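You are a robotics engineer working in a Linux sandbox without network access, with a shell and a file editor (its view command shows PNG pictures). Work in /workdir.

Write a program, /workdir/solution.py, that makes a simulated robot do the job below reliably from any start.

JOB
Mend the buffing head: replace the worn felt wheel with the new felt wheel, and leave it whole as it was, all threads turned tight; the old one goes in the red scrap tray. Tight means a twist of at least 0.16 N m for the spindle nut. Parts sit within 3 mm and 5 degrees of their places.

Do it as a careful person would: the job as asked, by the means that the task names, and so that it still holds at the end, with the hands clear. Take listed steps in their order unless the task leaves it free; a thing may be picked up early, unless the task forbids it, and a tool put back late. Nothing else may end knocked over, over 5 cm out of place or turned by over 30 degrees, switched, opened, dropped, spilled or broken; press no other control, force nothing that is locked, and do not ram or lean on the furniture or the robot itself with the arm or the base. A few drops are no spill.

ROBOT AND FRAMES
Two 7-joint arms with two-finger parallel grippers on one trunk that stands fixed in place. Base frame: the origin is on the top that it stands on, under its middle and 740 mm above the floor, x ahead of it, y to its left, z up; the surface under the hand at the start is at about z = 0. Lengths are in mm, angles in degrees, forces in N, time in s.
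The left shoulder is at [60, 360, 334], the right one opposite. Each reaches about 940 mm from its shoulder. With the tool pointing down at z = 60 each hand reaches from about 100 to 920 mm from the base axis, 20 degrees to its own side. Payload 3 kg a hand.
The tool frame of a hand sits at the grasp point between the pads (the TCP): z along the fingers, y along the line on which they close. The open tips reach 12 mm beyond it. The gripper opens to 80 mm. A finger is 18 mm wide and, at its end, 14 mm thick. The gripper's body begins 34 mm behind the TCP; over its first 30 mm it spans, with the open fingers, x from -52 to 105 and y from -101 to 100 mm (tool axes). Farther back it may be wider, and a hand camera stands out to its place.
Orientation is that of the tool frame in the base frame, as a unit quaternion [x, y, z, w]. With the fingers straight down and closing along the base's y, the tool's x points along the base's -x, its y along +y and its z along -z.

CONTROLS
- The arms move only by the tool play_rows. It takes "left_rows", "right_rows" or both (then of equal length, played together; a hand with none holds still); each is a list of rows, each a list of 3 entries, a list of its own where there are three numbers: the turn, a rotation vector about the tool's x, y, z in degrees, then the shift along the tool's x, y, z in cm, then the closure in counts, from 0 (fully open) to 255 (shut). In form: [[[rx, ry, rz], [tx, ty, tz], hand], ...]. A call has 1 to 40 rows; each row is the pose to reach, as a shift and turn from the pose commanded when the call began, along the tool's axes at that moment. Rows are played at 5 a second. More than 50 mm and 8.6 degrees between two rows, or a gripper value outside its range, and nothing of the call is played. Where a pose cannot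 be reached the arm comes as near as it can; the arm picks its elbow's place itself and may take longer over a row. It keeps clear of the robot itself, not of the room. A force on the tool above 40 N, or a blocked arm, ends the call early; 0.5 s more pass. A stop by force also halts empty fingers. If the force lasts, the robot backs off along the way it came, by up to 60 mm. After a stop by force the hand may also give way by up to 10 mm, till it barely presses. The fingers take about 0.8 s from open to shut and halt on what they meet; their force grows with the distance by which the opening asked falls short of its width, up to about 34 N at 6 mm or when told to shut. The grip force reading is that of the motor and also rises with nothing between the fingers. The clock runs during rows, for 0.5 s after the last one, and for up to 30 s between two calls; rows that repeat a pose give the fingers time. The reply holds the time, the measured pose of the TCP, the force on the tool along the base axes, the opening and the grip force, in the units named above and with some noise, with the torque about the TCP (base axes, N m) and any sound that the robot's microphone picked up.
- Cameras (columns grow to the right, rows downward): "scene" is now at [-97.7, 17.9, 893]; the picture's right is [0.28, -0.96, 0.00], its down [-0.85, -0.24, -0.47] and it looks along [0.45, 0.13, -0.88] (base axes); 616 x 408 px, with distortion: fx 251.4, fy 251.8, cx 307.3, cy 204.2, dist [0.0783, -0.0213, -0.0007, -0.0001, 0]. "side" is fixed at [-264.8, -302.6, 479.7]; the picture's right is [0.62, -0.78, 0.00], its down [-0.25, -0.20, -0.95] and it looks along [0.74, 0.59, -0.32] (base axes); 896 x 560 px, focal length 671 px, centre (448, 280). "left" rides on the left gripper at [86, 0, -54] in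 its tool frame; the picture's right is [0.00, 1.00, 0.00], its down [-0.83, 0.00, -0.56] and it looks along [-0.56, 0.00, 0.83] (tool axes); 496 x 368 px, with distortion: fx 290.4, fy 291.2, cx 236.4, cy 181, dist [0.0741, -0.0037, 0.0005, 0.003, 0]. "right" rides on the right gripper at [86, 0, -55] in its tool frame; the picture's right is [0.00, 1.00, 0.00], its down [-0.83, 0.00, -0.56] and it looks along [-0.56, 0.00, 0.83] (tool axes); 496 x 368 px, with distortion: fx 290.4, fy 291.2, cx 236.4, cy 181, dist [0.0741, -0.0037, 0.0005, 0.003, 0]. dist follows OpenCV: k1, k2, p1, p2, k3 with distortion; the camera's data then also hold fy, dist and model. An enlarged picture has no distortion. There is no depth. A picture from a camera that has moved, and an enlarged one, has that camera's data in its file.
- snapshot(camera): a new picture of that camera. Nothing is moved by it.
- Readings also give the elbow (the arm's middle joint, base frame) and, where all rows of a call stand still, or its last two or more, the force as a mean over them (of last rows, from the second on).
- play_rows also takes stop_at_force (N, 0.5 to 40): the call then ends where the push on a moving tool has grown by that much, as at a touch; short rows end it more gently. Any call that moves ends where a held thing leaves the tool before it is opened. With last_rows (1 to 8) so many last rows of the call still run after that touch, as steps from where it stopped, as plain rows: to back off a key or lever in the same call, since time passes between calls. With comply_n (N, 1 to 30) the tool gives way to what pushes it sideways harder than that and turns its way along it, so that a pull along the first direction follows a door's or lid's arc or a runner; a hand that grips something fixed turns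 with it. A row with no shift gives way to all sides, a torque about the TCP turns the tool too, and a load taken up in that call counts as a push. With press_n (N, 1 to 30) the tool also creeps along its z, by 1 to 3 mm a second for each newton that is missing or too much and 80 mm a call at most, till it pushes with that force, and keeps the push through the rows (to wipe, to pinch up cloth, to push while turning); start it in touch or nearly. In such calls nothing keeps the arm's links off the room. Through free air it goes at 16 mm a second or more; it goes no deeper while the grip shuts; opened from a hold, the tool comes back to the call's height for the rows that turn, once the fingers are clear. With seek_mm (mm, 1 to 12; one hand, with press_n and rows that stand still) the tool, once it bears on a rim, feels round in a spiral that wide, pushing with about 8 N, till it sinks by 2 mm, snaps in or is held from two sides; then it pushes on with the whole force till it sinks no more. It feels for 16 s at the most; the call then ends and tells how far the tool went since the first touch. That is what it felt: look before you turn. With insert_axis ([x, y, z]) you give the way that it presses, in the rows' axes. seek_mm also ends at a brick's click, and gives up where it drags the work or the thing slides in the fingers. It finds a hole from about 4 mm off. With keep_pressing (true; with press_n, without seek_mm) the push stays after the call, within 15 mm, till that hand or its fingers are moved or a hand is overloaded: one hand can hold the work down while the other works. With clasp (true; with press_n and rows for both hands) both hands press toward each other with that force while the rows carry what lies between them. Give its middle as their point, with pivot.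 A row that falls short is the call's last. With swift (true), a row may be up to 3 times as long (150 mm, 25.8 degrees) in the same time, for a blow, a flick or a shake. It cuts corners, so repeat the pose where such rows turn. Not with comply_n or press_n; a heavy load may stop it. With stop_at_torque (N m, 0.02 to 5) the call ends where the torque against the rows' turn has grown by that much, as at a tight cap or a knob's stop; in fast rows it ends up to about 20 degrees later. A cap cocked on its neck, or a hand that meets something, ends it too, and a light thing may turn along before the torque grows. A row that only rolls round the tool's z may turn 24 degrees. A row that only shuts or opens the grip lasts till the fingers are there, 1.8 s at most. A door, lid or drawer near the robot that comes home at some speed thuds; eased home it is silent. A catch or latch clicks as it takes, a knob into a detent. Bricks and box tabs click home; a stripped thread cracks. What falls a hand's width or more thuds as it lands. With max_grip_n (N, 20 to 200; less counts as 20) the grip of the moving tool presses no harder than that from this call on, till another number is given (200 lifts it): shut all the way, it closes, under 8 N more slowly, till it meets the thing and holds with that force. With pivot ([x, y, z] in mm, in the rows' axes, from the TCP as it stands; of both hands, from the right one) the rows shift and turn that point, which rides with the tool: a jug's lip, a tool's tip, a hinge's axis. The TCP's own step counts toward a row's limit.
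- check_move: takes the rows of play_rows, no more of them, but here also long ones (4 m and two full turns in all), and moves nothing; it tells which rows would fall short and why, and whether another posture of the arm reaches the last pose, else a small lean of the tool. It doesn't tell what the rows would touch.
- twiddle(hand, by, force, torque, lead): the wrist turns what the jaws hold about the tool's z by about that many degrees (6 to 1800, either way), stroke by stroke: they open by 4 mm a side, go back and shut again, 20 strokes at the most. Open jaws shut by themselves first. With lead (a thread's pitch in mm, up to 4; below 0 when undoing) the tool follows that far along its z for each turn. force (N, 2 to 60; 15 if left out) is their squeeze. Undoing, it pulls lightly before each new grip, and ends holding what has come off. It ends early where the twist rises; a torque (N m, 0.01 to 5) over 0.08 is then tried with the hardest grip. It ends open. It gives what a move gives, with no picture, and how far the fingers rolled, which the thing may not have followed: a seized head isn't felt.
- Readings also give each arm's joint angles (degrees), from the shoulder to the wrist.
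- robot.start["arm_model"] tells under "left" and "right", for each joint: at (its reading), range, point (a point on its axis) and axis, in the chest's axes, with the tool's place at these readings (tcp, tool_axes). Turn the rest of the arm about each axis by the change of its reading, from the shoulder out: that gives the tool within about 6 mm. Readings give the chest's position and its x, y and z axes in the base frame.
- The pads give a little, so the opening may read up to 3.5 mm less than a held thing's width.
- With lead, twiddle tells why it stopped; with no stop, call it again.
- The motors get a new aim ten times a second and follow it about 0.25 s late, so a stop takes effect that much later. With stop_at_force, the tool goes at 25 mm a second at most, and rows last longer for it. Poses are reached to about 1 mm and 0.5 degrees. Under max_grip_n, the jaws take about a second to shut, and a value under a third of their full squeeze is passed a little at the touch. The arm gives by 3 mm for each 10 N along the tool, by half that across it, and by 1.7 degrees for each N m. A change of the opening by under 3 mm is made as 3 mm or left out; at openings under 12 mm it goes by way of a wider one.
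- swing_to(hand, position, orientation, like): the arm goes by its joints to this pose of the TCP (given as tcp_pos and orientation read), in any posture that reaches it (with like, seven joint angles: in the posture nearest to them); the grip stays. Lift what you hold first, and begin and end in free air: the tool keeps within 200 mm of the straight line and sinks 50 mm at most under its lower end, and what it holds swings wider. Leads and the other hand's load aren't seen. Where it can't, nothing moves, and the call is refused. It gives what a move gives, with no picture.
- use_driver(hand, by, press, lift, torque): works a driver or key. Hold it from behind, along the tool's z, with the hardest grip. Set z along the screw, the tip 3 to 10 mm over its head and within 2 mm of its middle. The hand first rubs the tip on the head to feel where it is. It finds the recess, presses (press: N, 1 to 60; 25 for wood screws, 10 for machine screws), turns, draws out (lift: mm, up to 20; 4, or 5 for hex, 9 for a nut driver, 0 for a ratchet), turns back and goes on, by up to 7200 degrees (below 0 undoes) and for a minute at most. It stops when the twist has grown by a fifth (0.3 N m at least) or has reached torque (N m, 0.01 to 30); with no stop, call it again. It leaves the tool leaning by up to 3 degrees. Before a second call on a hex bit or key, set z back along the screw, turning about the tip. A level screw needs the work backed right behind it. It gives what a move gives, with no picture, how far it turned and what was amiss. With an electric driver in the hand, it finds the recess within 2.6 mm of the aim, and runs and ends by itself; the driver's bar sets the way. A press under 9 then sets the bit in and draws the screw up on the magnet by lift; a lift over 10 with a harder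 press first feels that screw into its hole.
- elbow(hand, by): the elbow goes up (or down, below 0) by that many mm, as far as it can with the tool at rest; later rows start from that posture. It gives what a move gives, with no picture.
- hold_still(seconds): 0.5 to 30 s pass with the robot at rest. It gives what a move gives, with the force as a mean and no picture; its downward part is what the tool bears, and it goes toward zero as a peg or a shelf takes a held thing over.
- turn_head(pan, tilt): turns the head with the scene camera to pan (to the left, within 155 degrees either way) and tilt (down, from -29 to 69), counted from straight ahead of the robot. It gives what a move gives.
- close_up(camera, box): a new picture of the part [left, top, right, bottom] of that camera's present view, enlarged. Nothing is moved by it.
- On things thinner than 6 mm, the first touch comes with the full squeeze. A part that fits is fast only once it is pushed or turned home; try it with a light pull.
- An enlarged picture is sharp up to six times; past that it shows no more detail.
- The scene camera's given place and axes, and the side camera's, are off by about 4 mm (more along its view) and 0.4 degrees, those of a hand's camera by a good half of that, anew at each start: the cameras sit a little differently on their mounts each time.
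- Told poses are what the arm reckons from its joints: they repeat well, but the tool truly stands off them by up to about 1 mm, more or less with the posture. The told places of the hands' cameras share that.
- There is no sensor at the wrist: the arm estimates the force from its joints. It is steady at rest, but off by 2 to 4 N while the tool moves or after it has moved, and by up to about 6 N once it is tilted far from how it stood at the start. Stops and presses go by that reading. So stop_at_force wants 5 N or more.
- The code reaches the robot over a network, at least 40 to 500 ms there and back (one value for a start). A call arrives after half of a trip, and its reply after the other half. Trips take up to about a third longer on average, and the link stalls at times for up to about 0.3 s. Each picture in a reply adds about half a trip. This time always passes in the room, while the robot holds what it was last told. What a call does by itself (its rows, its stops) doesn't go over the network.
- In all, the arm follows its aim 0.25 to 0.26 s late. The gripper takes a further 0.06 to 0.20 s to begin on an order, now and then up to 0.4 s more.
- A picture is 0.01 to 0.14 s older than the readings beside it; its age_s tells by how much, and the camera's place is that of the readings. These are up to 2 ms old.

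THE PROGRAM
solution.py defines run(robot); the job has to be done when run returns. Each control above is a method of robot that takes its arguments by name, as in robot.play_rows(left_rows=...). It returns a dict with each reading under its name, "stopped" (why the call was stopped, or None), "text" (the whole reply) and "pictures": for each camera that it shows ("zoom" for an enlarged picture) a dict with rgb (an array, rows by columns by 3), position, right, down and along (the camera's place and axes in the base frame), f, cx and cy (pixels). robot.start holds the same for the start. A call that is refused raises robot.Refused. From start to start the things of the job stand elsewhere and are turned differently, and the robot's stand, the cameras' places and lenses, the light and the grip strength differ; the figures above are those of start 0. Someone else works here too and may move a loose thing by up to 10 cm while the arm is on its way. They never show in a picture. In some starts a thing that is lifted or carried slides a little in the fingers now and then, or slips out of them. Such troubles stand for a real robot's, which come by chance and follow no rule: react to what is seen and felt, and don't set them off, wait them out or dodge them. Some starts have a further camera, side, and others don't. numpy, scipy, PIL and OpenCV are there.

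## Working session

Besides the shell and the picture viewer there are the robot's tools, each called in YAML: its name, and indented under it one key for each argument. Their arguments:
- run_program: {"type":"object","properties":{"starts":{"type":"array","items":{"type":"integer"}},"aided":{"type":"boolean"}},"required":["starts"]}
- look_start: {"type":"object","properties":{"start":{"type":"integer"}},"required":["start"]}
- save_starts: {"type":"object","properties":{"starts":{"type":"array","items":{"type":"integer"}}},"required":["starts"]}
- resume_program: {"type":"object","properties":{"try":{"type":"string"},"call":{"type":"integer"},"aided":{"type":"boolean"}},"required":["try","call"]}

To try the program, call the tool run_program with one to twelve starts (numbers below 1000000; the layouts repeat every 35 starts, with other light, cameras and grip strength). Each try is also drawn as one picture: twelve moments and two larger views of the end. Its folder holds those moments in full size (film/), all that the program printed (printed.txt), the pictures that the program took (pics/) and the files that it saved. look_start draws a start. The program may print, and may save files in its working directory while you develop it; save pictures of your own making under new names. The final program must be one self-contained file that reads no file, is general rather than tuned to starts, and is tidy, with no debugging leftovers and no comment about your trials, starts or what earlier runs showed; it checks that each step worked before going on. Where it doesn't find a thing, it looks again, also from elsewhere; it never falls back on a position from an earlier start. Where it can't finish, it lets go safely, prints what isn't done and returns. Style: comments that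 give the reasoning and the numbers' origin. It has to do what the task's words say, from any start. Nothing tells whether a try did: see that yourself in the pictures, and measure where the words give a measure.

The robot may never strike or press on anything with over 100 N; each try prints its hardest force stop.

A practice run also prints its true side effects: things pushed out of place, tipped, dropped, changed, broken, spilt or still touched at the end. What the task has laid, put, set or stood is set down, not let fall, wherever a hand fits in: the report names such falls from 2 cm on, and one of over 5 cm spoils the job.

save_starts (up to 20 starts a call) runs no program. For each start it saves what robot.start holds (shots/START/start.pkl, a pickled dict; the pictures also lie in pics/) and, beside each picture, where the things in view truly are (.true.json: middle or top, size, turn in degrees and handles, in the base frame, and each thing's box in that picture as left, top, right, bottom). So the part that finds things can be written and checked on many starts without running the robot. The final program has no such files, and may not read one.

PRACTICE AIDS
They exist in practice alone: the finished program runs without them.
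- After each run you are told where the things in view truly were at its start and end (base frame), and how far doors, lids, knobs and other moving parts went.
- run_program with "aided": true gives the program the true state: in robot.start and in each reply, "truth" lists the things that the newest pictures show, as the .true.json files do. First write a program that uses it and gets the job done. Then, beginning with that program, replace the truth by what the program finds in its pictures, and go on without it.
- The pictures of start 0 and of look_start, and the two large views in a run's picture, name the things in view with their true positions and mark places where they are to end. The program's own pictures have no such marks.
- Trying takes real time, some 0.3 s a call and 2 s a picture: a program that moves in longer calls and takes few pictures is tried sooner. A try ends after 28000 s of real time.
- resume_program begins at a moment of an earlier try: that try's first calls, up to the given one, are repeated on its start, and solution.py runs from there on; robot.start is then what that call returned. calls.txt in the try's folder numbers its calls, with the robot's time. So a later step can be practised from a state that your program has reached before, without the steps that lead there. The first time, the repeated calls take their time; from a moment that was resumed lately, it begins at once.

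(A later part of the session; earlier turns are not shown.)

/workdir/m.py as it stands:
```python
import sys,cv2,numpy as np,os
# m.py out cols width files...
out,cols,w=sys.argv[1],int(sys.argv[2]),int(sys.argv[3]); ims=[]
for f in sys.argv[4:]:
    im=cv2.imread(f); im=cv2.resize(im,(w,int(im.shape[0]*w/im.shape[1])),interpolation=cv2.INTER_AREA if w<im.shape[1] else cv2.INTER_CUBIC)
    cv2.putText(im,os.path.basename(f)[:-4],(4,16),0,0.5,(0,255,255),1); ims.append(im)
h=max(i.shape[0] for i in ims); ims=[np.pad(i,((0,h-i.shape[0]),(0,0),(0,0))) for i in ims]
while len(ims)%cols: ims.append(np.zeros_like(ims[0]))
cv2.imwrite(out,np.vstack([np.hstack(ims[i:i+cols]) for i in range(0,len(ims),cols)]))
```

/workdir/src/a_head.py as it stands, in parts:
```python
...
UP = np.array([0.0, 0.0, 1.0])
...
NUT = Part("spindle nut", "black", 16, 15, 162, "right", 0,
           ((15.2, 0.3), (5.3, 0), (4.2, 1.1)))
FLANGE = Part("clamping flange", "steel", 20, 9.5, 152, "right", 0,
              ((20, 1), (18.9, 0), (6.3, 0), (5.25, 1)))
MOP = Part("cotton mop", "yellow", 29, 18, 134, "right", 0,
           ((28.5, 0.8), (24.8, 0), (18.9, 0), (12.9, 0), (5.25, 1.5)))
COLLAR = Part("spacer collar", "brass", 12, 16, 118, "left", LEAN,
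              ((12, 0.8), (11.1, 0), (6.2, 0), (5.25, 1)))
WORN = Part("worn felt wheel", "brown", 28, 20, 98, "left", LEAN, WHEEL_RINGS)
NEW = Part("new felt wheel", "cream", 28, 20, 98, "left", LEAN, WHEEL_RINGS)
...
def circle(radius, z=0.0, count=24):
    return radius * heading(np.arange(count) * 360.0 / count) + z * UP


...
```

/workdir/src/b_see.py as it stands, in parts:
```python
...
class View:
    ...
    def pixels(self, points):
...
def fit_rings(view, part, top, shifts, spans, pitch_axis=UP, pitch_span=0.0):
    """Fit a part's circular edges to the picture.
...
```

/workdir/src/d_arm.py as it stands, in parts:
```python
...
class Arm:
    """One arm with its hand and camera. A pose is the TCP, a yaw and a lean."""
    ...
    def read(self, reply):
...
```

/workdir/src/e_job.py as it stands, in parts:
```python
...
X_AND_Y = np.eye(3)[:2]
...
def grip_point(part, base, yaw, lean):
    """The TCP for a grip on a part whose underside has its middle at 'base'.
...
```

```bash
cd /workdir; grep -v ' move ' runs/012_start0/printed.txt | cut -c1-230
```

```text
#0 t=0 look_from ['left', [400, 330]]
   #3 look: tray [[308.9, 381.0], 123.11] {'new': [277.8, 65.3, 0.0]}
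#3 t=7 look_from ['right', [330, -40]]
   #6 look: tray [[308.9, 381.0], 123.11] {'new': [277.3, 62.2, 0.0]}
#6 t=14 take_off ['nut']
   #9 FIT nut dof2 from [359.5, 198.7, 177.0] -> [365.1, 209.7, 177.0] pitch 0.0 contrast 0.61 shows True | truth ([365.0, 210.0, 169.0], 0)
#9 t=19 unscrew [[365.1, 209.7, 162.0]]
   #12 twiddle {'by': -1800, 'lead': -1.25} {'stopped': None, 't': 97.3, 'fingers rolled': -941.0, 'strokes': 7} tcp [365.0, 209.9, 179.5] w 48.4 J [14, 42, 56, 103, -42, 58, -195]
   #16 FIT nut dof1 from [365.1, 209.7, 184.8] -> [365.1, 209.7, 180.3] pitch 0.0 contrast 0.55 shows True | truth ([365.0, 210.0, 172.0], 0)
   #19 twiddle {'by': -1800, 'lead': -1.25} {'stopped': None, 't': 176.7, 'fingers rolled': -940.0, 'strokes': 6} tcp [365.0, 210.2, 182.4] w 47.6 J [14, 43, 57, 102, -42, 58, -195]
   #23 FIT nut dof1 from [365.1, 209.7, 184.8] -> [365.1, 209.7, 183.4] pitch 0.0 contrast 0.52 shows True | truth ([365.0, 210.0, 176.0], 0)
      #26 STOP it has come off its thread and is still held
   #26 twiddle {'by': -1800, 'lead': -1.25} {'stopped': 'it has come off its thread and is still held', 't': 211.5, 'fingers rolled': -400.0, 'strokes': 3} tcp [364.6, 209.4, 188.5] w 31.2 J [13, 43, 58, 102, -42, 60, -194]
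#26 t=212 slide [205.0]
#27 t=213 park ['nut', 'right', 0]
   #30 look: tray [[306.3, 377.6], 122.74] {'new': [277.3, 62.2, 0.0]}
      #32 STOP stopped in row 11 (right hand): the force on the tool changed by as much as was asked; the commanded pose now lies on the row's line, as far along as 
   #35 look: tray [[306.4, 377.6], 122.57] {'new': [277.3, 62.2, 0.0], 'nut': [227.0, 276.0, 0.0]}
#35 t=231 take_off ['flange']
   #38 FIT flange dof1 from [365.1, 209.7, 174.2] -> [365.1, 209.7, 161.9] pitch 0.0 contrast 0.68 shows True | truth ([365.0, 210.0, 157.0], 0)
   #41 grip w 39.0 F [1.4, 0.8, 2.8] tcp [364.8, 209.6, 166.8]
#41 t=240 slide [205.0]
#42 t=242 park ['flange', 'right', 0]
   #45 look: tray [[306.4, 377.6], 122.57] {'new': [277.3, 62.2, 0.0], 'nut': [228.0, 275.0, 0.0]}
      #47 STOP stopped in row 10 (right hand): the force on the tool changed by as much as was asked; the commanded pose now lies on the row's line, as far along as 
   #50 look: tray [[306.4, 377.6], 122.57] {'new': [78.3, 176.0, 0.0], 'nut': [228.0, 276.0, 0.0], 'flange': [181.0, 160.0, 0.0]}
#50 t=256 take_off ['mop']
   #53 FIT mop dof1 from [365.1, 209.7, 173.8] -> [365.1, 209.7, 153.7] pitch 0.0 contrast 0.55 shows True | truth ([365.0, 210.0, 143.0], 0)
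   #56 grip w 57.3 F [0.9, 1.7, -0.2] tcp [364.9, 209.8, 148.2]
#56 t=267 slide [205.0]
#57 t=270 park ['mop', 'right', 0]
   #60 look: tray [[306.4, 377.6], 122.57] {'new': [78.3, 176.0, 0.0], 'nut': [730.3, -184.3, 0.0], 'flange': [181.0, 160.0, 0.0]}
      #62 STOP stopped in row 11 (right hand): the force on the tool changed by as much as was asked; the commanded pose now lies on the row's line, as far along as 
   #65 look: tray [[306.4, 377.6], 122.57] {'new': [78.3, 176.0, 0.0], 'nut': [730.7, -184.9, 0.0], 'flange': [181.0, 160.0, 0.0], 'mop': [370.6, 12.0, 0.0]}
#65 t=282 take_off ['collar']
   #69 FIT collar dof2 from [365.1, 209.7, 134.0] -> [364.4, 210.8, 134.0] pitch 0.0 contrast 0.46 shows True | truth ([365.0, 210.0, 126.0], 0)
   #72 grip w 23.0 F [1.6, 1.0, -1.2] tcp [366.0, 209.4, 134.4]
#72 t=297 slide [205.0]
#73 t=302 park ['collar', 'left', 38.0]
   #76 look: tray [[308.9, 380.3], 122.91] {'new': [78.3, 176.0, 0.0], 'nut': [228.0, 277.0, 0.0], 'flange': [314.2, 263.3, 0.0], 'mop': [370.6, 12.0, 0.0]}
      #78 STOP stopped in row 10 (left hand): the force on the tool changed by as much as was asked; the commanded pose now lies on the row's line, as far along as t
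   #81 look: tray [[309.2, 380.4], 123.18] {'new': [78.3, 176.0, 0.0], 'nut': [228.7, 277.3, 0.0], 'flange': [314.2, 262.5, 0.0], 'mop': [370.6, 12.0, 0.0], 'collar': [419.5, 444.0, 0.0]}
#81 t=314 take_off ['worn']
   #84 FIT worn dof1 from [364.4, 210.8, 157.8] -> [364.4, 210.8, 119.8] pitch 0.0 contrast 0.45 shows True | truth ([365.0, 210.0, 108.0], 0)
   #87 grip w 55.0 F [1.9, 0.5, -1.3] tcp [366.1, 209.5, 115.0]
#87 t=325 slide [205.0]
#88 t=329 scrap []
   #91 look: tray [[309.3, 380.5], 123.69] {'new': [78.3, 176.0, 0.0], 'nut': [228.7, 277.3, 0.0], 'flange': [314.2, 261.8, 0.0], 'mop': [370.6, 12.0, 0.0], 'collar': [419.5, 444.0, 0.0]}
      #94 STOP stopped in row 11 (left hand): the force on the tool changed by as much as was asked; the commanded pose now lies on the row's line, as far along as t
   #97 look: tray [[309.8, 380.2], 123.27] {'new': [78.3, 176.0, 0.0], 'nut': [228.7, 277.3, 0.0], 'flange': [313.1, 262.4, 0.0], 'mop': [370.6, 12.0, 0.0], 'collar': [419.0, 443.0, 0.0], 'worn': [319.8, 387.3, 4.0]}
#97 t=343 put_in_tray ['worn']
#97 t=343 put_on ['new']
#97 t=343 look_from ['left', [113.3, 176.0]]
   #99 look: tray [[309.8, 380.2], 123.27] {'new': [276.2, 64.2, 0.0], 'nut': [226.0, 275.0, 0.0], 'flange': [179.4, 158.0, 0.0], 'mop': [370.6, 12.0, 0.0], 'collar': [419.0, 443.0, 0.0], 'worn': [319.8, 387.3, 4.0]}
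#99 t=347 pick ['new', 'left', 38.0]
   #102 look: tray [[309.8, 380.2], 123.27] {'new': [276.4, 65.0, 0.0], 'nut': [227.3, 275.3, 0.0], 'flange': [180.0, 159.4, 0.0], 'mop': [366.0, 14.6, 0.0], 'collar': [419.0, 443.0, 0.0], 'worn': [319.8, 387.3, 4.0]}
   #104 FIT new dof2 from [276.4, 65.0, 20.0] -> [276.7, 64.3, 20.0] pitch 0.0 contrast 0.74 shows True | truth ([278.0, 64.0, 10.0], 0)
   #107 grip w 54.6 F [1.7, 4.0, -0.8] tcp [277.1, 62.0, 17.1]
#108 t=361 thread ['new']
   #110 FIT new dof3 from [363.8, 211.8, 218.2] -> [362.9, 212.0, 219.8] pitch 1.7 contrast 0.78 shows True | truth ([364.0, 212.0, 208.0], 0)
#112 t=366 slide [112.48]
      #113 STOP stopped in row 17 (left hand): the force on the tool changed by as much as was asked; the commanded pose now lies on the row's line, as far along as t
      #115 STOP stopped in row 2 (left hand): the force on the tool changed by as much as was asked; the commanded pose now lies on the row's line, as far along as th
      #117 STOP stopped in row 2 (left hand): the force on the tool changed by as much as was asked; the commanded pose now lies on the row's line, as far along as th
      #119 STOP stopped in row 2 (left hand): the force on the tool changed by as much as was asked; the commanded pose now lies on the row's line, as far along as th
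   #126 FIT new dof1 from [364.4, 210.8, 157.8] -> [364.4, 210.8, 121.4] pitch 0.0 contrast 0.49 shows True | truth ([365.0, 210.0, 108.0], 0)
#126 t=383 put_on ['collar']
#126 t=383 pick ['collar', 'left', 38.0]
   #129 look: tray [[309.2, 380.2], 123.69] {'nut': [229.0, 277.0, 0.0], 'flange': [314.2, 261.8, 0.0], 'mop': [366.0, 14.6, 0.0], 'collar': [420.0, 444.0, 0.0], 'worn': [318.2, 386.2, 4.0]}
   #131 FIT collar dof2 from [420.0, 444.0, 16.0] -> [420.5, 443.7, 16.0] pitch 0.0 contrast 0.71 shows True | truth ([420.0, 444.0, 8.0], 0)
   #134 grip w 23.0 F [2.3, 0.6, -1.9] tcp [422.8, 443.2, 16.8]
#135 t=396 thread ['collar']
   #137 FIT collar dof3 from [364.0, 211.8, 213.6] -> [362.8, 212.2, 216.6] pitch 4.1 contrast 0.72 shows True | truth ([364.0, 212.0, 206.0], 0)
#139 t=400 slide [131.29]
      #140 STOP stopped in row 13 (left hand): the force on the tool changed by as much as was asked; the commanded pose now lies on the row's line, as far along as t
      #142 STOP stopped in row 2 (left hand): the force on the tool changed by as much as was asked; the commanded pose now lies on the row's line, as far along as th
      #144 STOP stopped in row 2 (left hand): the force on the tool changed by as much as was asked; the commanded pose now lies on the row's line, as far along as th
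      #146 STOP stopped in row 2 (left hand): the force on the tool changed by as much as was asked; the commanded pose now lies on the row's line, as far along as th
      #148 STOP stopped in row 2 (left hand): the force on the tool changed by as much as was asked; the commanded pose now lies on the row's line, as far along as th
spacer collar: it doesn't go down the spindle; trying again
#150 t=416 free_hand ['collar']
#151 t=417 park ['collar', 'left', 38.0]
   #153 look: tray [[309.2, 380.2], 123.69] {'nut': [227.0, 276.0, 0.0], 'flange': [180.0, 159.4, 0.0], 'mop': [366.0, 14.6, 0.0], 'worn': [318.2, 386.2, 4.0]}
      #155 STOP stopped in row 10 (left hand): the force on the tool changed by as much as was asked; the commanded pose now lies on the row's line, as far along as t
   #158 look: tray [[309.2, 380.2], 123.69] {'nut': [227.0, 276.0, 0.0], 'flange': [180.0, 159.4, 0.0], 'mop': [366.0, 14.6, 0.0], 'worn': [318.2, 386.2, 4.0], 'collar': [251.0, 109.0, 0.0]}
#158 t=429 put_on ['collar']
#158 t=429 pick ['collar', 'left', 38.0]
   #161 look: tray [[309.2, 380.2], 123.69] {'nut': [228.0, 276.0, 0.0], 'flange': [180.2, 159.8, 0.0], 'mop': [366.0, 14.6, 0.0], 'worn': [318.2, 386.2, 4.0], 'collar': [251.0, 109.0, 0.0]}
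   #163 FIT collar dof2 from [251.0, 109.0, 16.0] -> [250.4, 108.6, 16.0] pitch 0.0 contrast 0.73 shows True | truth ([252.0, 108.0, 8.0], 0)
   #166 grip w 23.0 F [1.8, 4.3, 0.2] tcp [250.6, 106.1, 17.1]
#167 t=440 thread ['collar']
   #169 FIT collar dof3 from [364.9, 211.0, 213.8] -> [364.4, 210.9, 215.1] pitch 0.6 contrast 0.76 shows True | truth ([365.0, 211.0, 206.0], 0)
#171 t=445 slide [132.75]
      #172 STOP stopped in row 13 (left hand): the force on the tool changed by as much as was asked; the commanded pose now lies on the row's line, as far along as t
   #177 FIT collar dof1 from [364.4, 210.8, 163.8] -> [364.4, 210.8, 135.8] pitch 0.0 contrast 0.47 shows True | truth ([365.0, 210.0, 126.0], 0)
#177 t=453 put_on ['mop']
#177 t=453 pick ['mop', 'right', 0]
   #181 look: tray [[309.2, 380.2], 123.69] {'nut': [231.0, 273.0, 0.0], 'flange': [180.2, 159.8, 0.0], 'mop': [371.0, 12.0, 0.0], 'worn': [318.2, 386.2, 4.0]}
   #183 FIT mop dof2 from [371.0, 12.0, 18.0] -> [372.3, 12.5, 18.0] pitch 0.0 contrast 0.65 shows True | truth ([372.0, 13.0, 9.0], 0)
   #186 grip w 57.3 F [0.6, 1.0, 0.1] tcp [372.1, 12.9, 14.2]
#187 t=470 thread ['mop']
   #189 FIT mop dof3 from [365.7, 210.0, 219.0] -> [364.5, 209.3, 219.2] pitch -0.1 contrast 0.76 shows True | truth ([365.0, 209.0, 210.0], 0)
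#191 t=475 slide [146.77]
   #197 FIT mop dof1 from [365.1, 209.7, 173.8] -> [365.1, 209.7, 152.6] pitch 0.0 contrast 0.51 shows True | truth ([365.0, 210.0, 143.0], 0)
#197 t=482 put_on ['flange']
#197 t=482 pick ['flange', 'right', 0]
   #200 look: tray [[309.2, 380.2], 123.69] {'nut': [228.0, 276.0, 0.0], 'flange': [181.0, 160.0, 0.0], 'worn': [318.2, 386.2, 4.0]}
   #202 FIT flange dof2 from [181.0, 160.0, 9.5] -> [180.6, 159.8, 9.5] pitch 0.0 contrast 0.80 shows True | truth ([180.0, 159.0, 5.0], 0)
   #205 grip w 39.0 F [2.3, 2.1, -0.2] tcp [181.1, 160.0, 14.2]
#206 t=496 thread ['flange']
   #208 FIT flange dof3 from [365.0, 210.5, 210.6] -> [366.0, 211.5, 209.3] pitch -1.1 contrast 0.68 shows True | truth ([365.0, 211.0, 205.0], 0)
#210 t=502 slide [166.3]
   #216 FIT flange dof1 from [365.1, 209.7, 174.2] -> [365.1, 209.7, 161.7] pitch 0.0 contrast 0.67 shows True | truth ([365.0, 210.0, 157.0], 0)
#216 t=508 put_on ['nut']
#216 t=508 pick ['nut', 'right', 0]
   #219 look: tray [[305.9, 376.8], 122.66] {'nut': [226.7, 275.3, 0.0], 'worn': [318.8, 385.6, 4.0]}
   #221 FIT nut dof2 from [226.7, 275.3, 15.0] -> [227.9, 275.7, 15.0] pitch 0.0 contrast 0.66 shows True | truth ([228.0, 276.0, 8.0], 0)
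   #224 grip w 31.2 F [2.7, 1.9, 0.0] tcp [227.5, 276.2, 14.7]
#225 t=521 thread ['nut']
   #227 FIT nut dof3 from [364.9, 210.5, 217.0] -> [365.0, 211.2, 215.6] pitch -0.2 contrast 0.84 shows True | truth ([365.0, 210.0, 209.0], 0)
#229 t=525 slide [184.91]
#230 t=526 tighten []
   #231 twiddle {'by': 1800, 'lead': 1.25, 'torque': 0.27} {'stopped': None, 't': 592.9, 'fingers rolled': 990.0, 'strokes': 7} tcp [365.0, 209.9, 181.0] w 48.4 J [52, 27, 10, 104, -7, 49, 95]
   #235 FIT nut dof1 from [365.1, 209.7, 184.8] -> [365.1, 209.7, 180.8] pitch 0.0 contrast 0.55 shows True | truth ([365.0, 210.0, 173.0], 0)
   #238 twiddle {'by': 1800, 'lead': 1.25, 'torque': 0.27} {'stopped': None, 't': 666.7, 'fingers rolled': 1000.0, 'strokes': 7} tcp [364.9, 209.7, 176.5] w 47.6 J [56, 27, 6, 106, -3, 47, 102]
   #242 FIT nut dof1 from [365.1, 209.7, 184.8] -> [365.1, 209.7, 177.2] pitch 0.0 contrast 0.61 shows True | truth ([365.0, 210.0, 170.0], 0)
      #245 STOP the twist at the wrist rose to the torque asked for
   #245 twiddle {'by': 1800, 'lead': 1.25, 'torque': 0.27} {'stopped': 'the twist at the wrist rose to the torque asked for', 't': 702.1, 'fingers rolled': 180.0, 'strokes': 4} tcp [365.0, 210.1, 176.0] w 48.8 J [36, 30, 28, 105, 
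   #249 FIT nut dof1 from [365.1, 209.7, 184.8] -> [365.1, 209.7, 176.9] pitch 0.0 contrast 0.62 shows True | truth ([365.0, 210.0, 169.0], 0)
END t=710 calls=250
```

View /workdir/runs/012_start0/film.png

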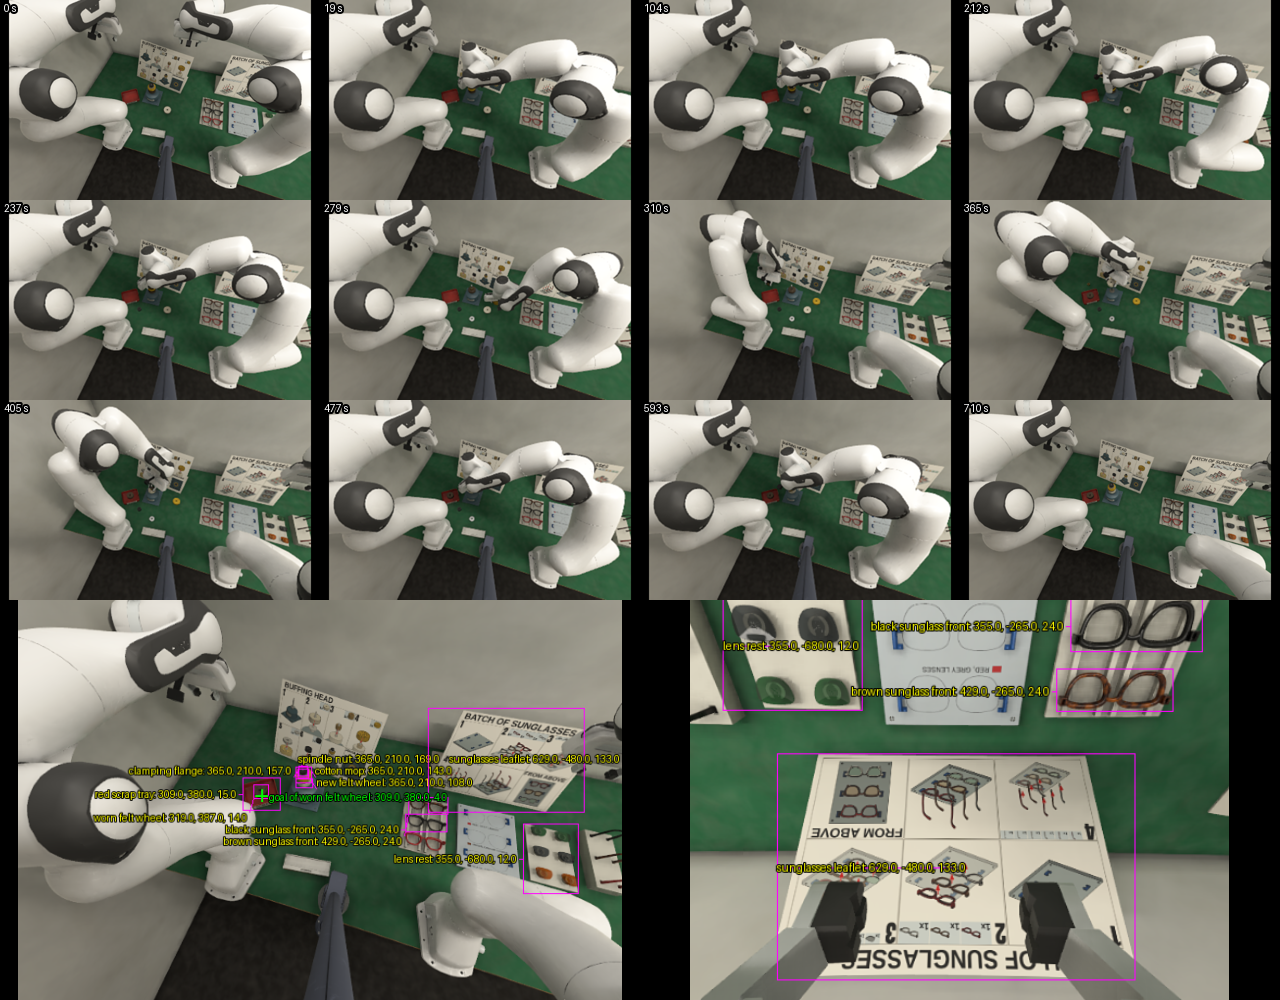

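```bash
cd /workdir && ls runs/012_start0/pics | grep png | tr '\n' ' '; cat runs/012_start0/pics/110_zoom.json; sed -n '/thread \[.new/,/put_on/p;/#135 t=/,/free_hand/p' runs/012_start0/printed.txt | grep -v STOP | cut -c1-200; python m.py v/a.png 3 660 runs/012_start0/pics/*zoom.png
```

```text
000_left.png 000_right.png 000_scene.png 000_side.png 004_left.png 008_right.png 012_right.png 021_right.png 029_right.png 038_right.png 044_right.png 047_right.png 055_right.png 061_right.png 064_right.png 072_right.png 078_right.png 082_left.png 090_left.png 096_left.png 099_left.png 107_left.png 113_left.png 116_left.png 119_left.png 121_left.png 127_zoom.png 144_left.png 148_left.png 150_left.png 156_zoom.png 173_left.png 179_left.png 182_left.png 184_left.png 190_zoom.png 199_left.png 203_right.png 205_right.png 211_zoom.png 220_right.png 223_right.png 225_right.png 231_zoom.png 240_right.png 243_right.png 245_right.png 251_zoom.png 260_right.png 268_right.png 276_right.png #108 t=361 thread ['new']
   #109   l move [366.2, 209.9, 215.0] -> err [-0.6, 1.0, 0.2] yaw -26.0 lean 37.8 F [2.5, 1.4, -2.5] w 54.6  [10, -2, 16, 138, 0, 82, 0]
   #110 FIT new dof3 from [363.8, 211.8, 218.2] -> [362.9, 212.0, 219.8] pitch 1.7 contrast 0.78 shows True | truth ([364.0, 212.0, 208.0], 0)
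   #111   l move [367.2, 209.7, 202.0] -> err [0.6, -1.0, 0.2] yaw -26.3 lean 36.1 F [2.4, 1.0, -2.3] w 54.6  
   #112   l move [367.2, 209.7, 196.0] -> err [0.2, 0.3, -0.2] yaw -26.3 lean 36.1 F [3.4, 1.5, -1.2] w 54.6  
#112 t=366 slide [112.48]
   #113   l move [367.4, 210.0, 111.5] -> err [-0.6, -0.7, 4.5] yaw -26.3 lean 36.1 F [1.6, 0.7, -0.6] w 54.6 SHORT 
   #114   l move [366.2, 209.0, 118.0] -> err [1.0, 0.3, -0.3] yaw -26.3 lean 36.1 F [2.7, 1.1, -2.4] w 54.6  
   #115   l move [366.2, 209.0, 111.5] -> err [0.3, -0.3, 4.5] yaw -26.3 lean 36.1 F [2.5, 1.2, -0.9] w 54.6 SHORT 
   #116   l move [366.2, 208.6, 118.0] -> err [0.7, 0.4, 0.0] yaw -26.3 lean 36.0 F [6.9, 0.0, -3.5] w 54.6  
   #117   l move [366.2, 208.6, 111.5] -> err [0.4, 0.3, 4.2] yaw -26.3 lean 36.0 F [2.5, 1.4, -1.8] w 54.6 SHORT 
   #118   l move [366.3, 208.9, 117.7] -> err [0.4, 0.0, 0.1] yaw -26.3 lean 35.9 F [6.8, -0.8, -3.5] w 54.6  
   #119   l move [366.3, 208.9, 111.5] -> err [0.5, -0.2, 4.5] yaw -26.2 lean 35.9 F [5.9, 2.0, -1.3] w 54.6 SHORT 
   #120   l move [367.6, 208.9, 118.0] -> err [-0.8, 0.1, -0.5] yaw -26.3 lean 35.9 F [7.1, -0.8, -3.6] w 54.6  
   #121   l move [367.6, 208.9, 111.5] -> err [-0.7, 0.3, 4.2] yaw -26.2 lean 36.6 F [-0.1, 1.8, 12.1] w 54.6  
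   #123   l move [366.9, 209.2, 215.0] -> err [-1.3, 0.5, -3.4] yaw -26.3 lean 36.1 F [2.1, 0.6, -3.0] w 69.4  [10, -3, 16, 139, 1, 79, -1]
   #124   l move [366.2, 209.9, 215.0] -> err [0.4, -0.0, -0.7] yaw -26.3 lean 37.8 F [2.5, 1.4, -2.7] w 69.4  [10, -2, 16, 138, 0, 82, 0]
   #126 FIT new dof1 from [364.4, 210.8, 157.8] -> [364.4, 210.8, 121.4] pitch 0.0 contrast 0.49 shows True | truth ([365.0, 210.0, 108.0], 0)
#126 t=383 put_on ['collar']
#135 t=396 thread ['collar']
   #136   l move [366.2, 209.9, 215.0] -> err [-0.4, 1.0, -0.4] yaw -26.3 lean 38.3 F [2.7, 1.1, -3.1] w 23.0  [11, -2, 15, 138, 0, 82, 0]
   #137 FIT collar dof3 from [364.0, 211.8, 213.6] -> [362.8, 212.2, 216.6] pitch 4.1 contrast 0.72 shows True | truth ([364.0, 212.0, 206.0], 0)
   #138   l move [367.6, 209.4, 200.8] -> err [0.7, -0.2, 0.0] yaw -26.1 lean 33.8 F [2.3, 0.5, -3.3] w 23.0  
   #139   l move [367.6, 209.4, 194.8] -> err [0.0, -0.0, 0.2] yaw -26.3 lean 34.2 F [1.6, 0.3, -2.9] w 23.0  
#139 t=400 slide [131.29]
   #140   l move [367.6, 209.4, 130.3] -> err [-0.4, 0.0, 4.4] yaw -26.3 lean 34.6 F [0.5, -1.5, -0.3] w 23.0 SHORT 
   #141   l move [366.8, 208.8, 136.7] -> err [0.3, 0.5, 0.3] yaw -26.2 lean 34.6 F [2.0, 1.0, -1.7] w 23.0  
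   #142   l move [366.8, 208.8, 130.3] -> err [0.2, 0.6, 4.4] yaw -26.3 lean 34.5 F [2.1, 2.1, -1.0] w 23.0 SHORT 
   #143   l move [367.2, 210.0, 136.7] -> err [-0.2, -0.7, 0.2] yaw -26.3 lean 34.5 F [1.9, 1.4, -2.0] w 23.0  
   #144   l move [367.2, 210.0, 130.3] -> err [-0.3, -0.6, 4.6] yaw -26.1 lean 34.5 F [1.0, 1.4, -0.4] w 23.0 SHORT 
   #145   l move [366.7, 209.8, 136.9] -> err [-0.1, -0.5, -0.5] yaw -26.3 lean 34.5 F [2.4, -2.0, -2.2] w 23.0  
   #146   l move [366.7, 209.8, 130.3] -> err [0.2, -0.4, 4.4] yaw -26.1 lean 34.5 F [2.2, 2.0, -0.5] w 23.0 SHORT 
   #147   l move [367.1, 210.0, 136.7] -> err [-0.3, -0.5, -0.3] yaw -26.3 lean 34.4 F [3.1, -1.4, -2.6] w 23.0  
   #148   l move [367.1, 210.0, 130.3] -> err [-0.3, -0.6, 4.6] yaw -26.3 lean 34.5 F [2.9, -1.1, -1.4] w 23.0 SHORT 
   #149   l move [367.2, 208.9, 136.9] -> err [-0.2, 0.5, -1.0] yaw -26.3 lean 34.5 F [2.2, -3.1, -3.9] w 23.0  
   #150   l move [367.0, 209.4, 215.0] -> err [-0.1, 1.4, 1.2] yaw -26.3 lean 34.5 F [1.5, 0.9, -3.2] w 23.0  
spacer collar: it doesn't go down the spindle; trying again
#150 t=416 free_hand ['collar']cat: runs/012_start0/pics/110_zoom.json: No such file or directory
```

View /workdir/v/a.png

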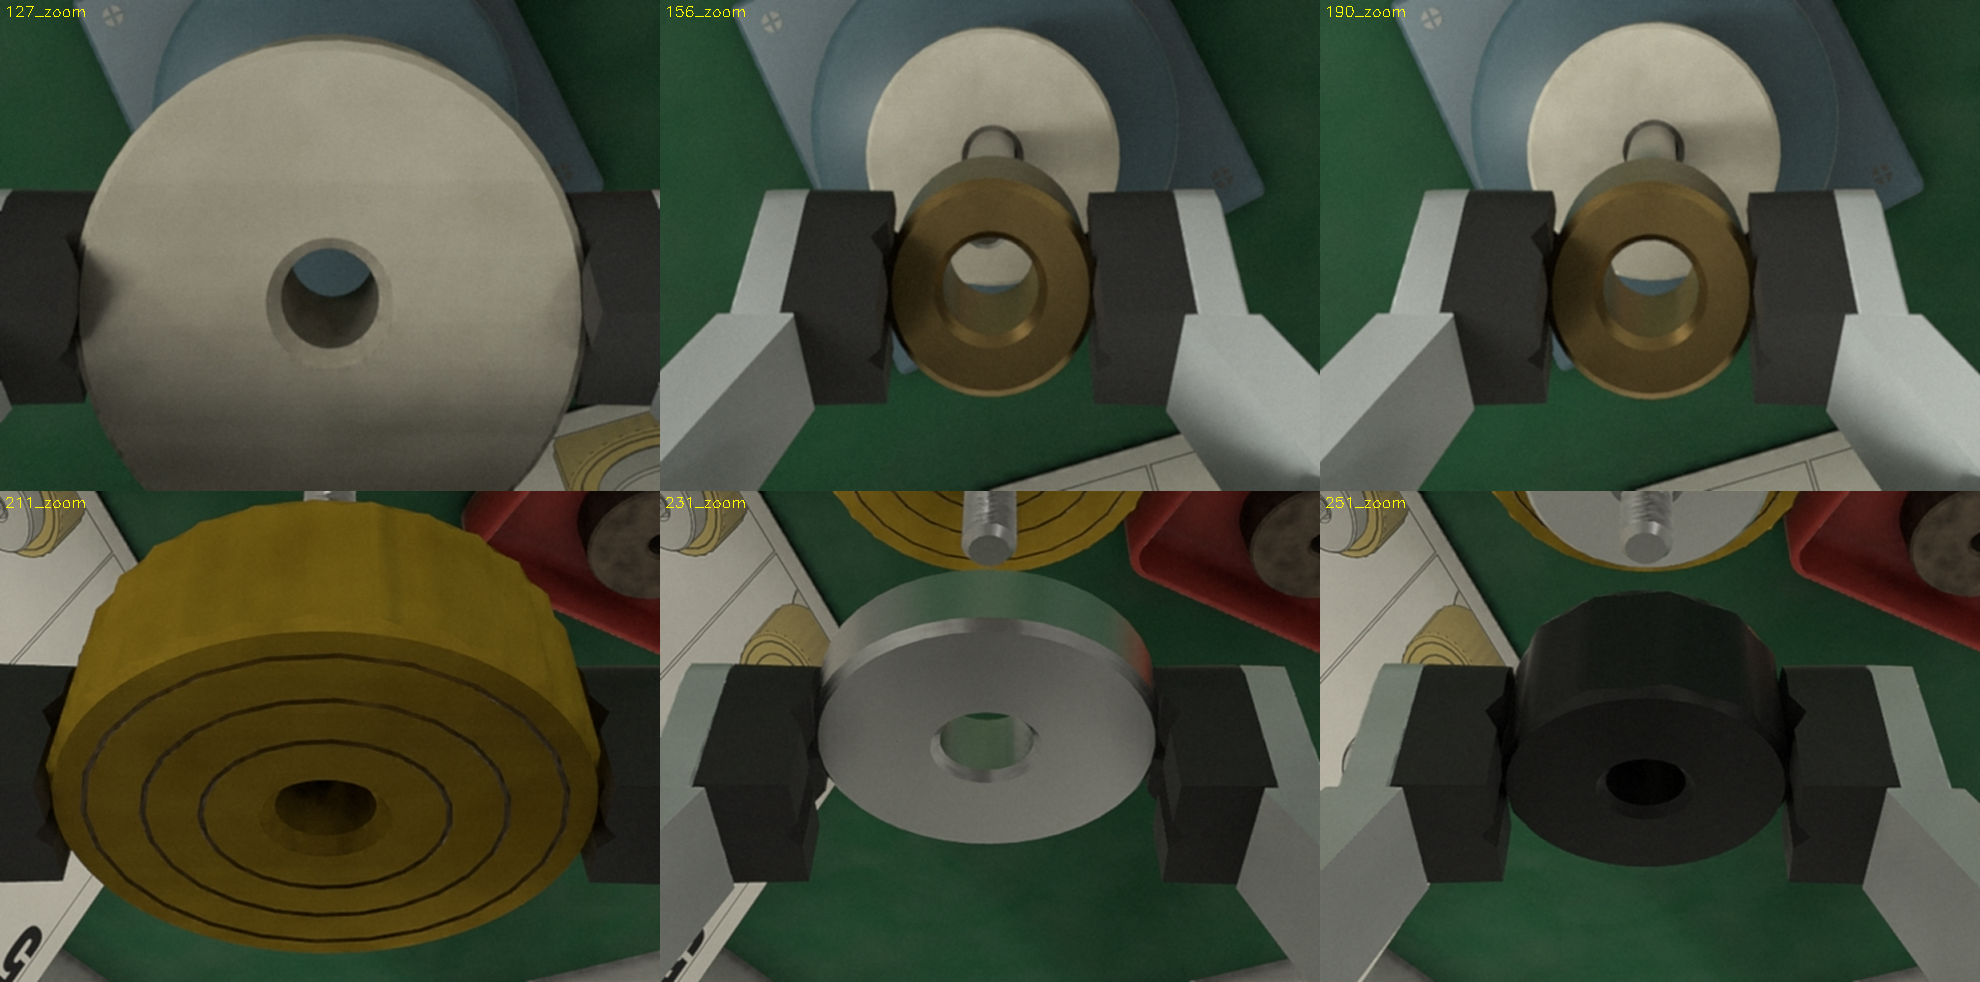

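```bash
cd /workdir && cat > off.py <<'E'
# offline helpers: rebuild views from a run's pictures
import json,glob,os,sys,pickle,re
exec(''.join(open(f).read() for f in sorted(glob.glob('/workdir/src/*.py'))))
def load(f):
    p=json.load(open(f[:-4]+'.json')); p={k:(np.array(v) if isinstance(v,list) else v) for k,v in p.items()}; p['rgb']=np.ascontiguousarray(cv2.imread(f)[:,:,::-1]); return p
PARTS={'nut':NUT,'flange':FLANGE,'mop':MOP,'collar':COLLAR,'worn':WORN,'new':NEW}
def cam_axes(p): return np.array([p['right'],p['down'],p['along']]).T
class Off:
    def __init__(s,run,start):
        s.d=run; st=pickle.load(open(f'/workdir/shots/{start}/start.pkl','rb')); s.arms={}
        class R: pass
        r=R(); r.start=st
        for side in('left','right'):
            a=Arm(r,side); p=st['pictures'][side]
            a.rel=cam_axes(p).T@a.axes; a.off=a.axes.T@(p['position']-a.tcp); s.arms[side]=a
    def view(s,name,side,opening):
        p=load(f'{s.d}/pics/{name}.png'); a=s.arms[side]
        a.axes=cam_axes(p)@a.rel; a.tcp=p['position']-a.axes@a.off; a.opening=opening
        a.lean=np.degrees(np.arctan2(a.axes[2,0],-a.axes[2,2])); a.yaw=np.degrees(np.arctan2(-a.axes[0,1],a.axes[1,1]))
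        return a,a.view(p)
def draw(view,curves,scale=2,gamma=.6):
    im=cv2.resize((255*(view.rgb/255)**gamma).astype(np.uint8)[:,:,::-1],None,fx=scale,fy=scale,interpolation=cv2.INTER_CUBIC)
    for P,c in curves:
        for u,v in (view.pixels(P)+.5)*scale-.5: cv2.circle(im,(int(u*16),int(v*16)),24,c,-1,cv2.LINE_AA,4)
    return im
def rings(part,top,pitch=0,axis=UP):
    R=Rotation.from_rotvec(pitch*axis,degrees=True)
    return top+R.apply(np.vstack([circle(r,-d,48) for r,d in part.rings+((part.radius-.3,part.height-.5),(part.rings[-1][0],part.height-1))]))
E
cat > t4.py <<'E'
from off import *
o=Off('runs/012_start0',0); ims=[]
for name,side,part,w,truth in(('127_zoom','left',NEW,54.6,0),('156_zoom','left',COLLAR,23,0),('190_zoom','left',COLLAR,23,0),('211_zoom','right',MOP,57.3,0),('231_zoom','right',FLANGE,39,0),('251_zoom','right',NUT,31.2,0)):
    a,v=o.view(name,side,w); top=a.tcp-grip_point(part,-part.height*UP,a.yaw,a.lean)
    t,_,c=fit_rings(v,part,top,X_AND_Y,[3,3]); print(name,np.round(t-top,2),c)
    im=draw(v,[(rings(part,t),(0,0,255))]); ims.append(im[:,50:-50])
cv2.imwrite('v/a.png',np.hstack(ims[:2])); cv2.imwrite('v/b.png',np.hstack(ims[3:5]));cv2.imwrite('v/c.png',np.hstack([ims[2],ims[5]]))
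E
python t4.py
```

```text
127_zoom [-0.43  0.25  0.  ] 0.6941521854723914
156_zoom [-0.57  0.36  0.  ] 0.733479471601678
190_zoom [-0.3   0.27  0.  ] 0.7341597613166361
211_zoom [-0.31 -0.51  0.  ] 0.6966847871479235
231_zoom [-0.59 -0.93  0.  ] 0.6522317250569661
251_zoom [-0.81 -1.3   0.  ] 0.7995264236241171
```

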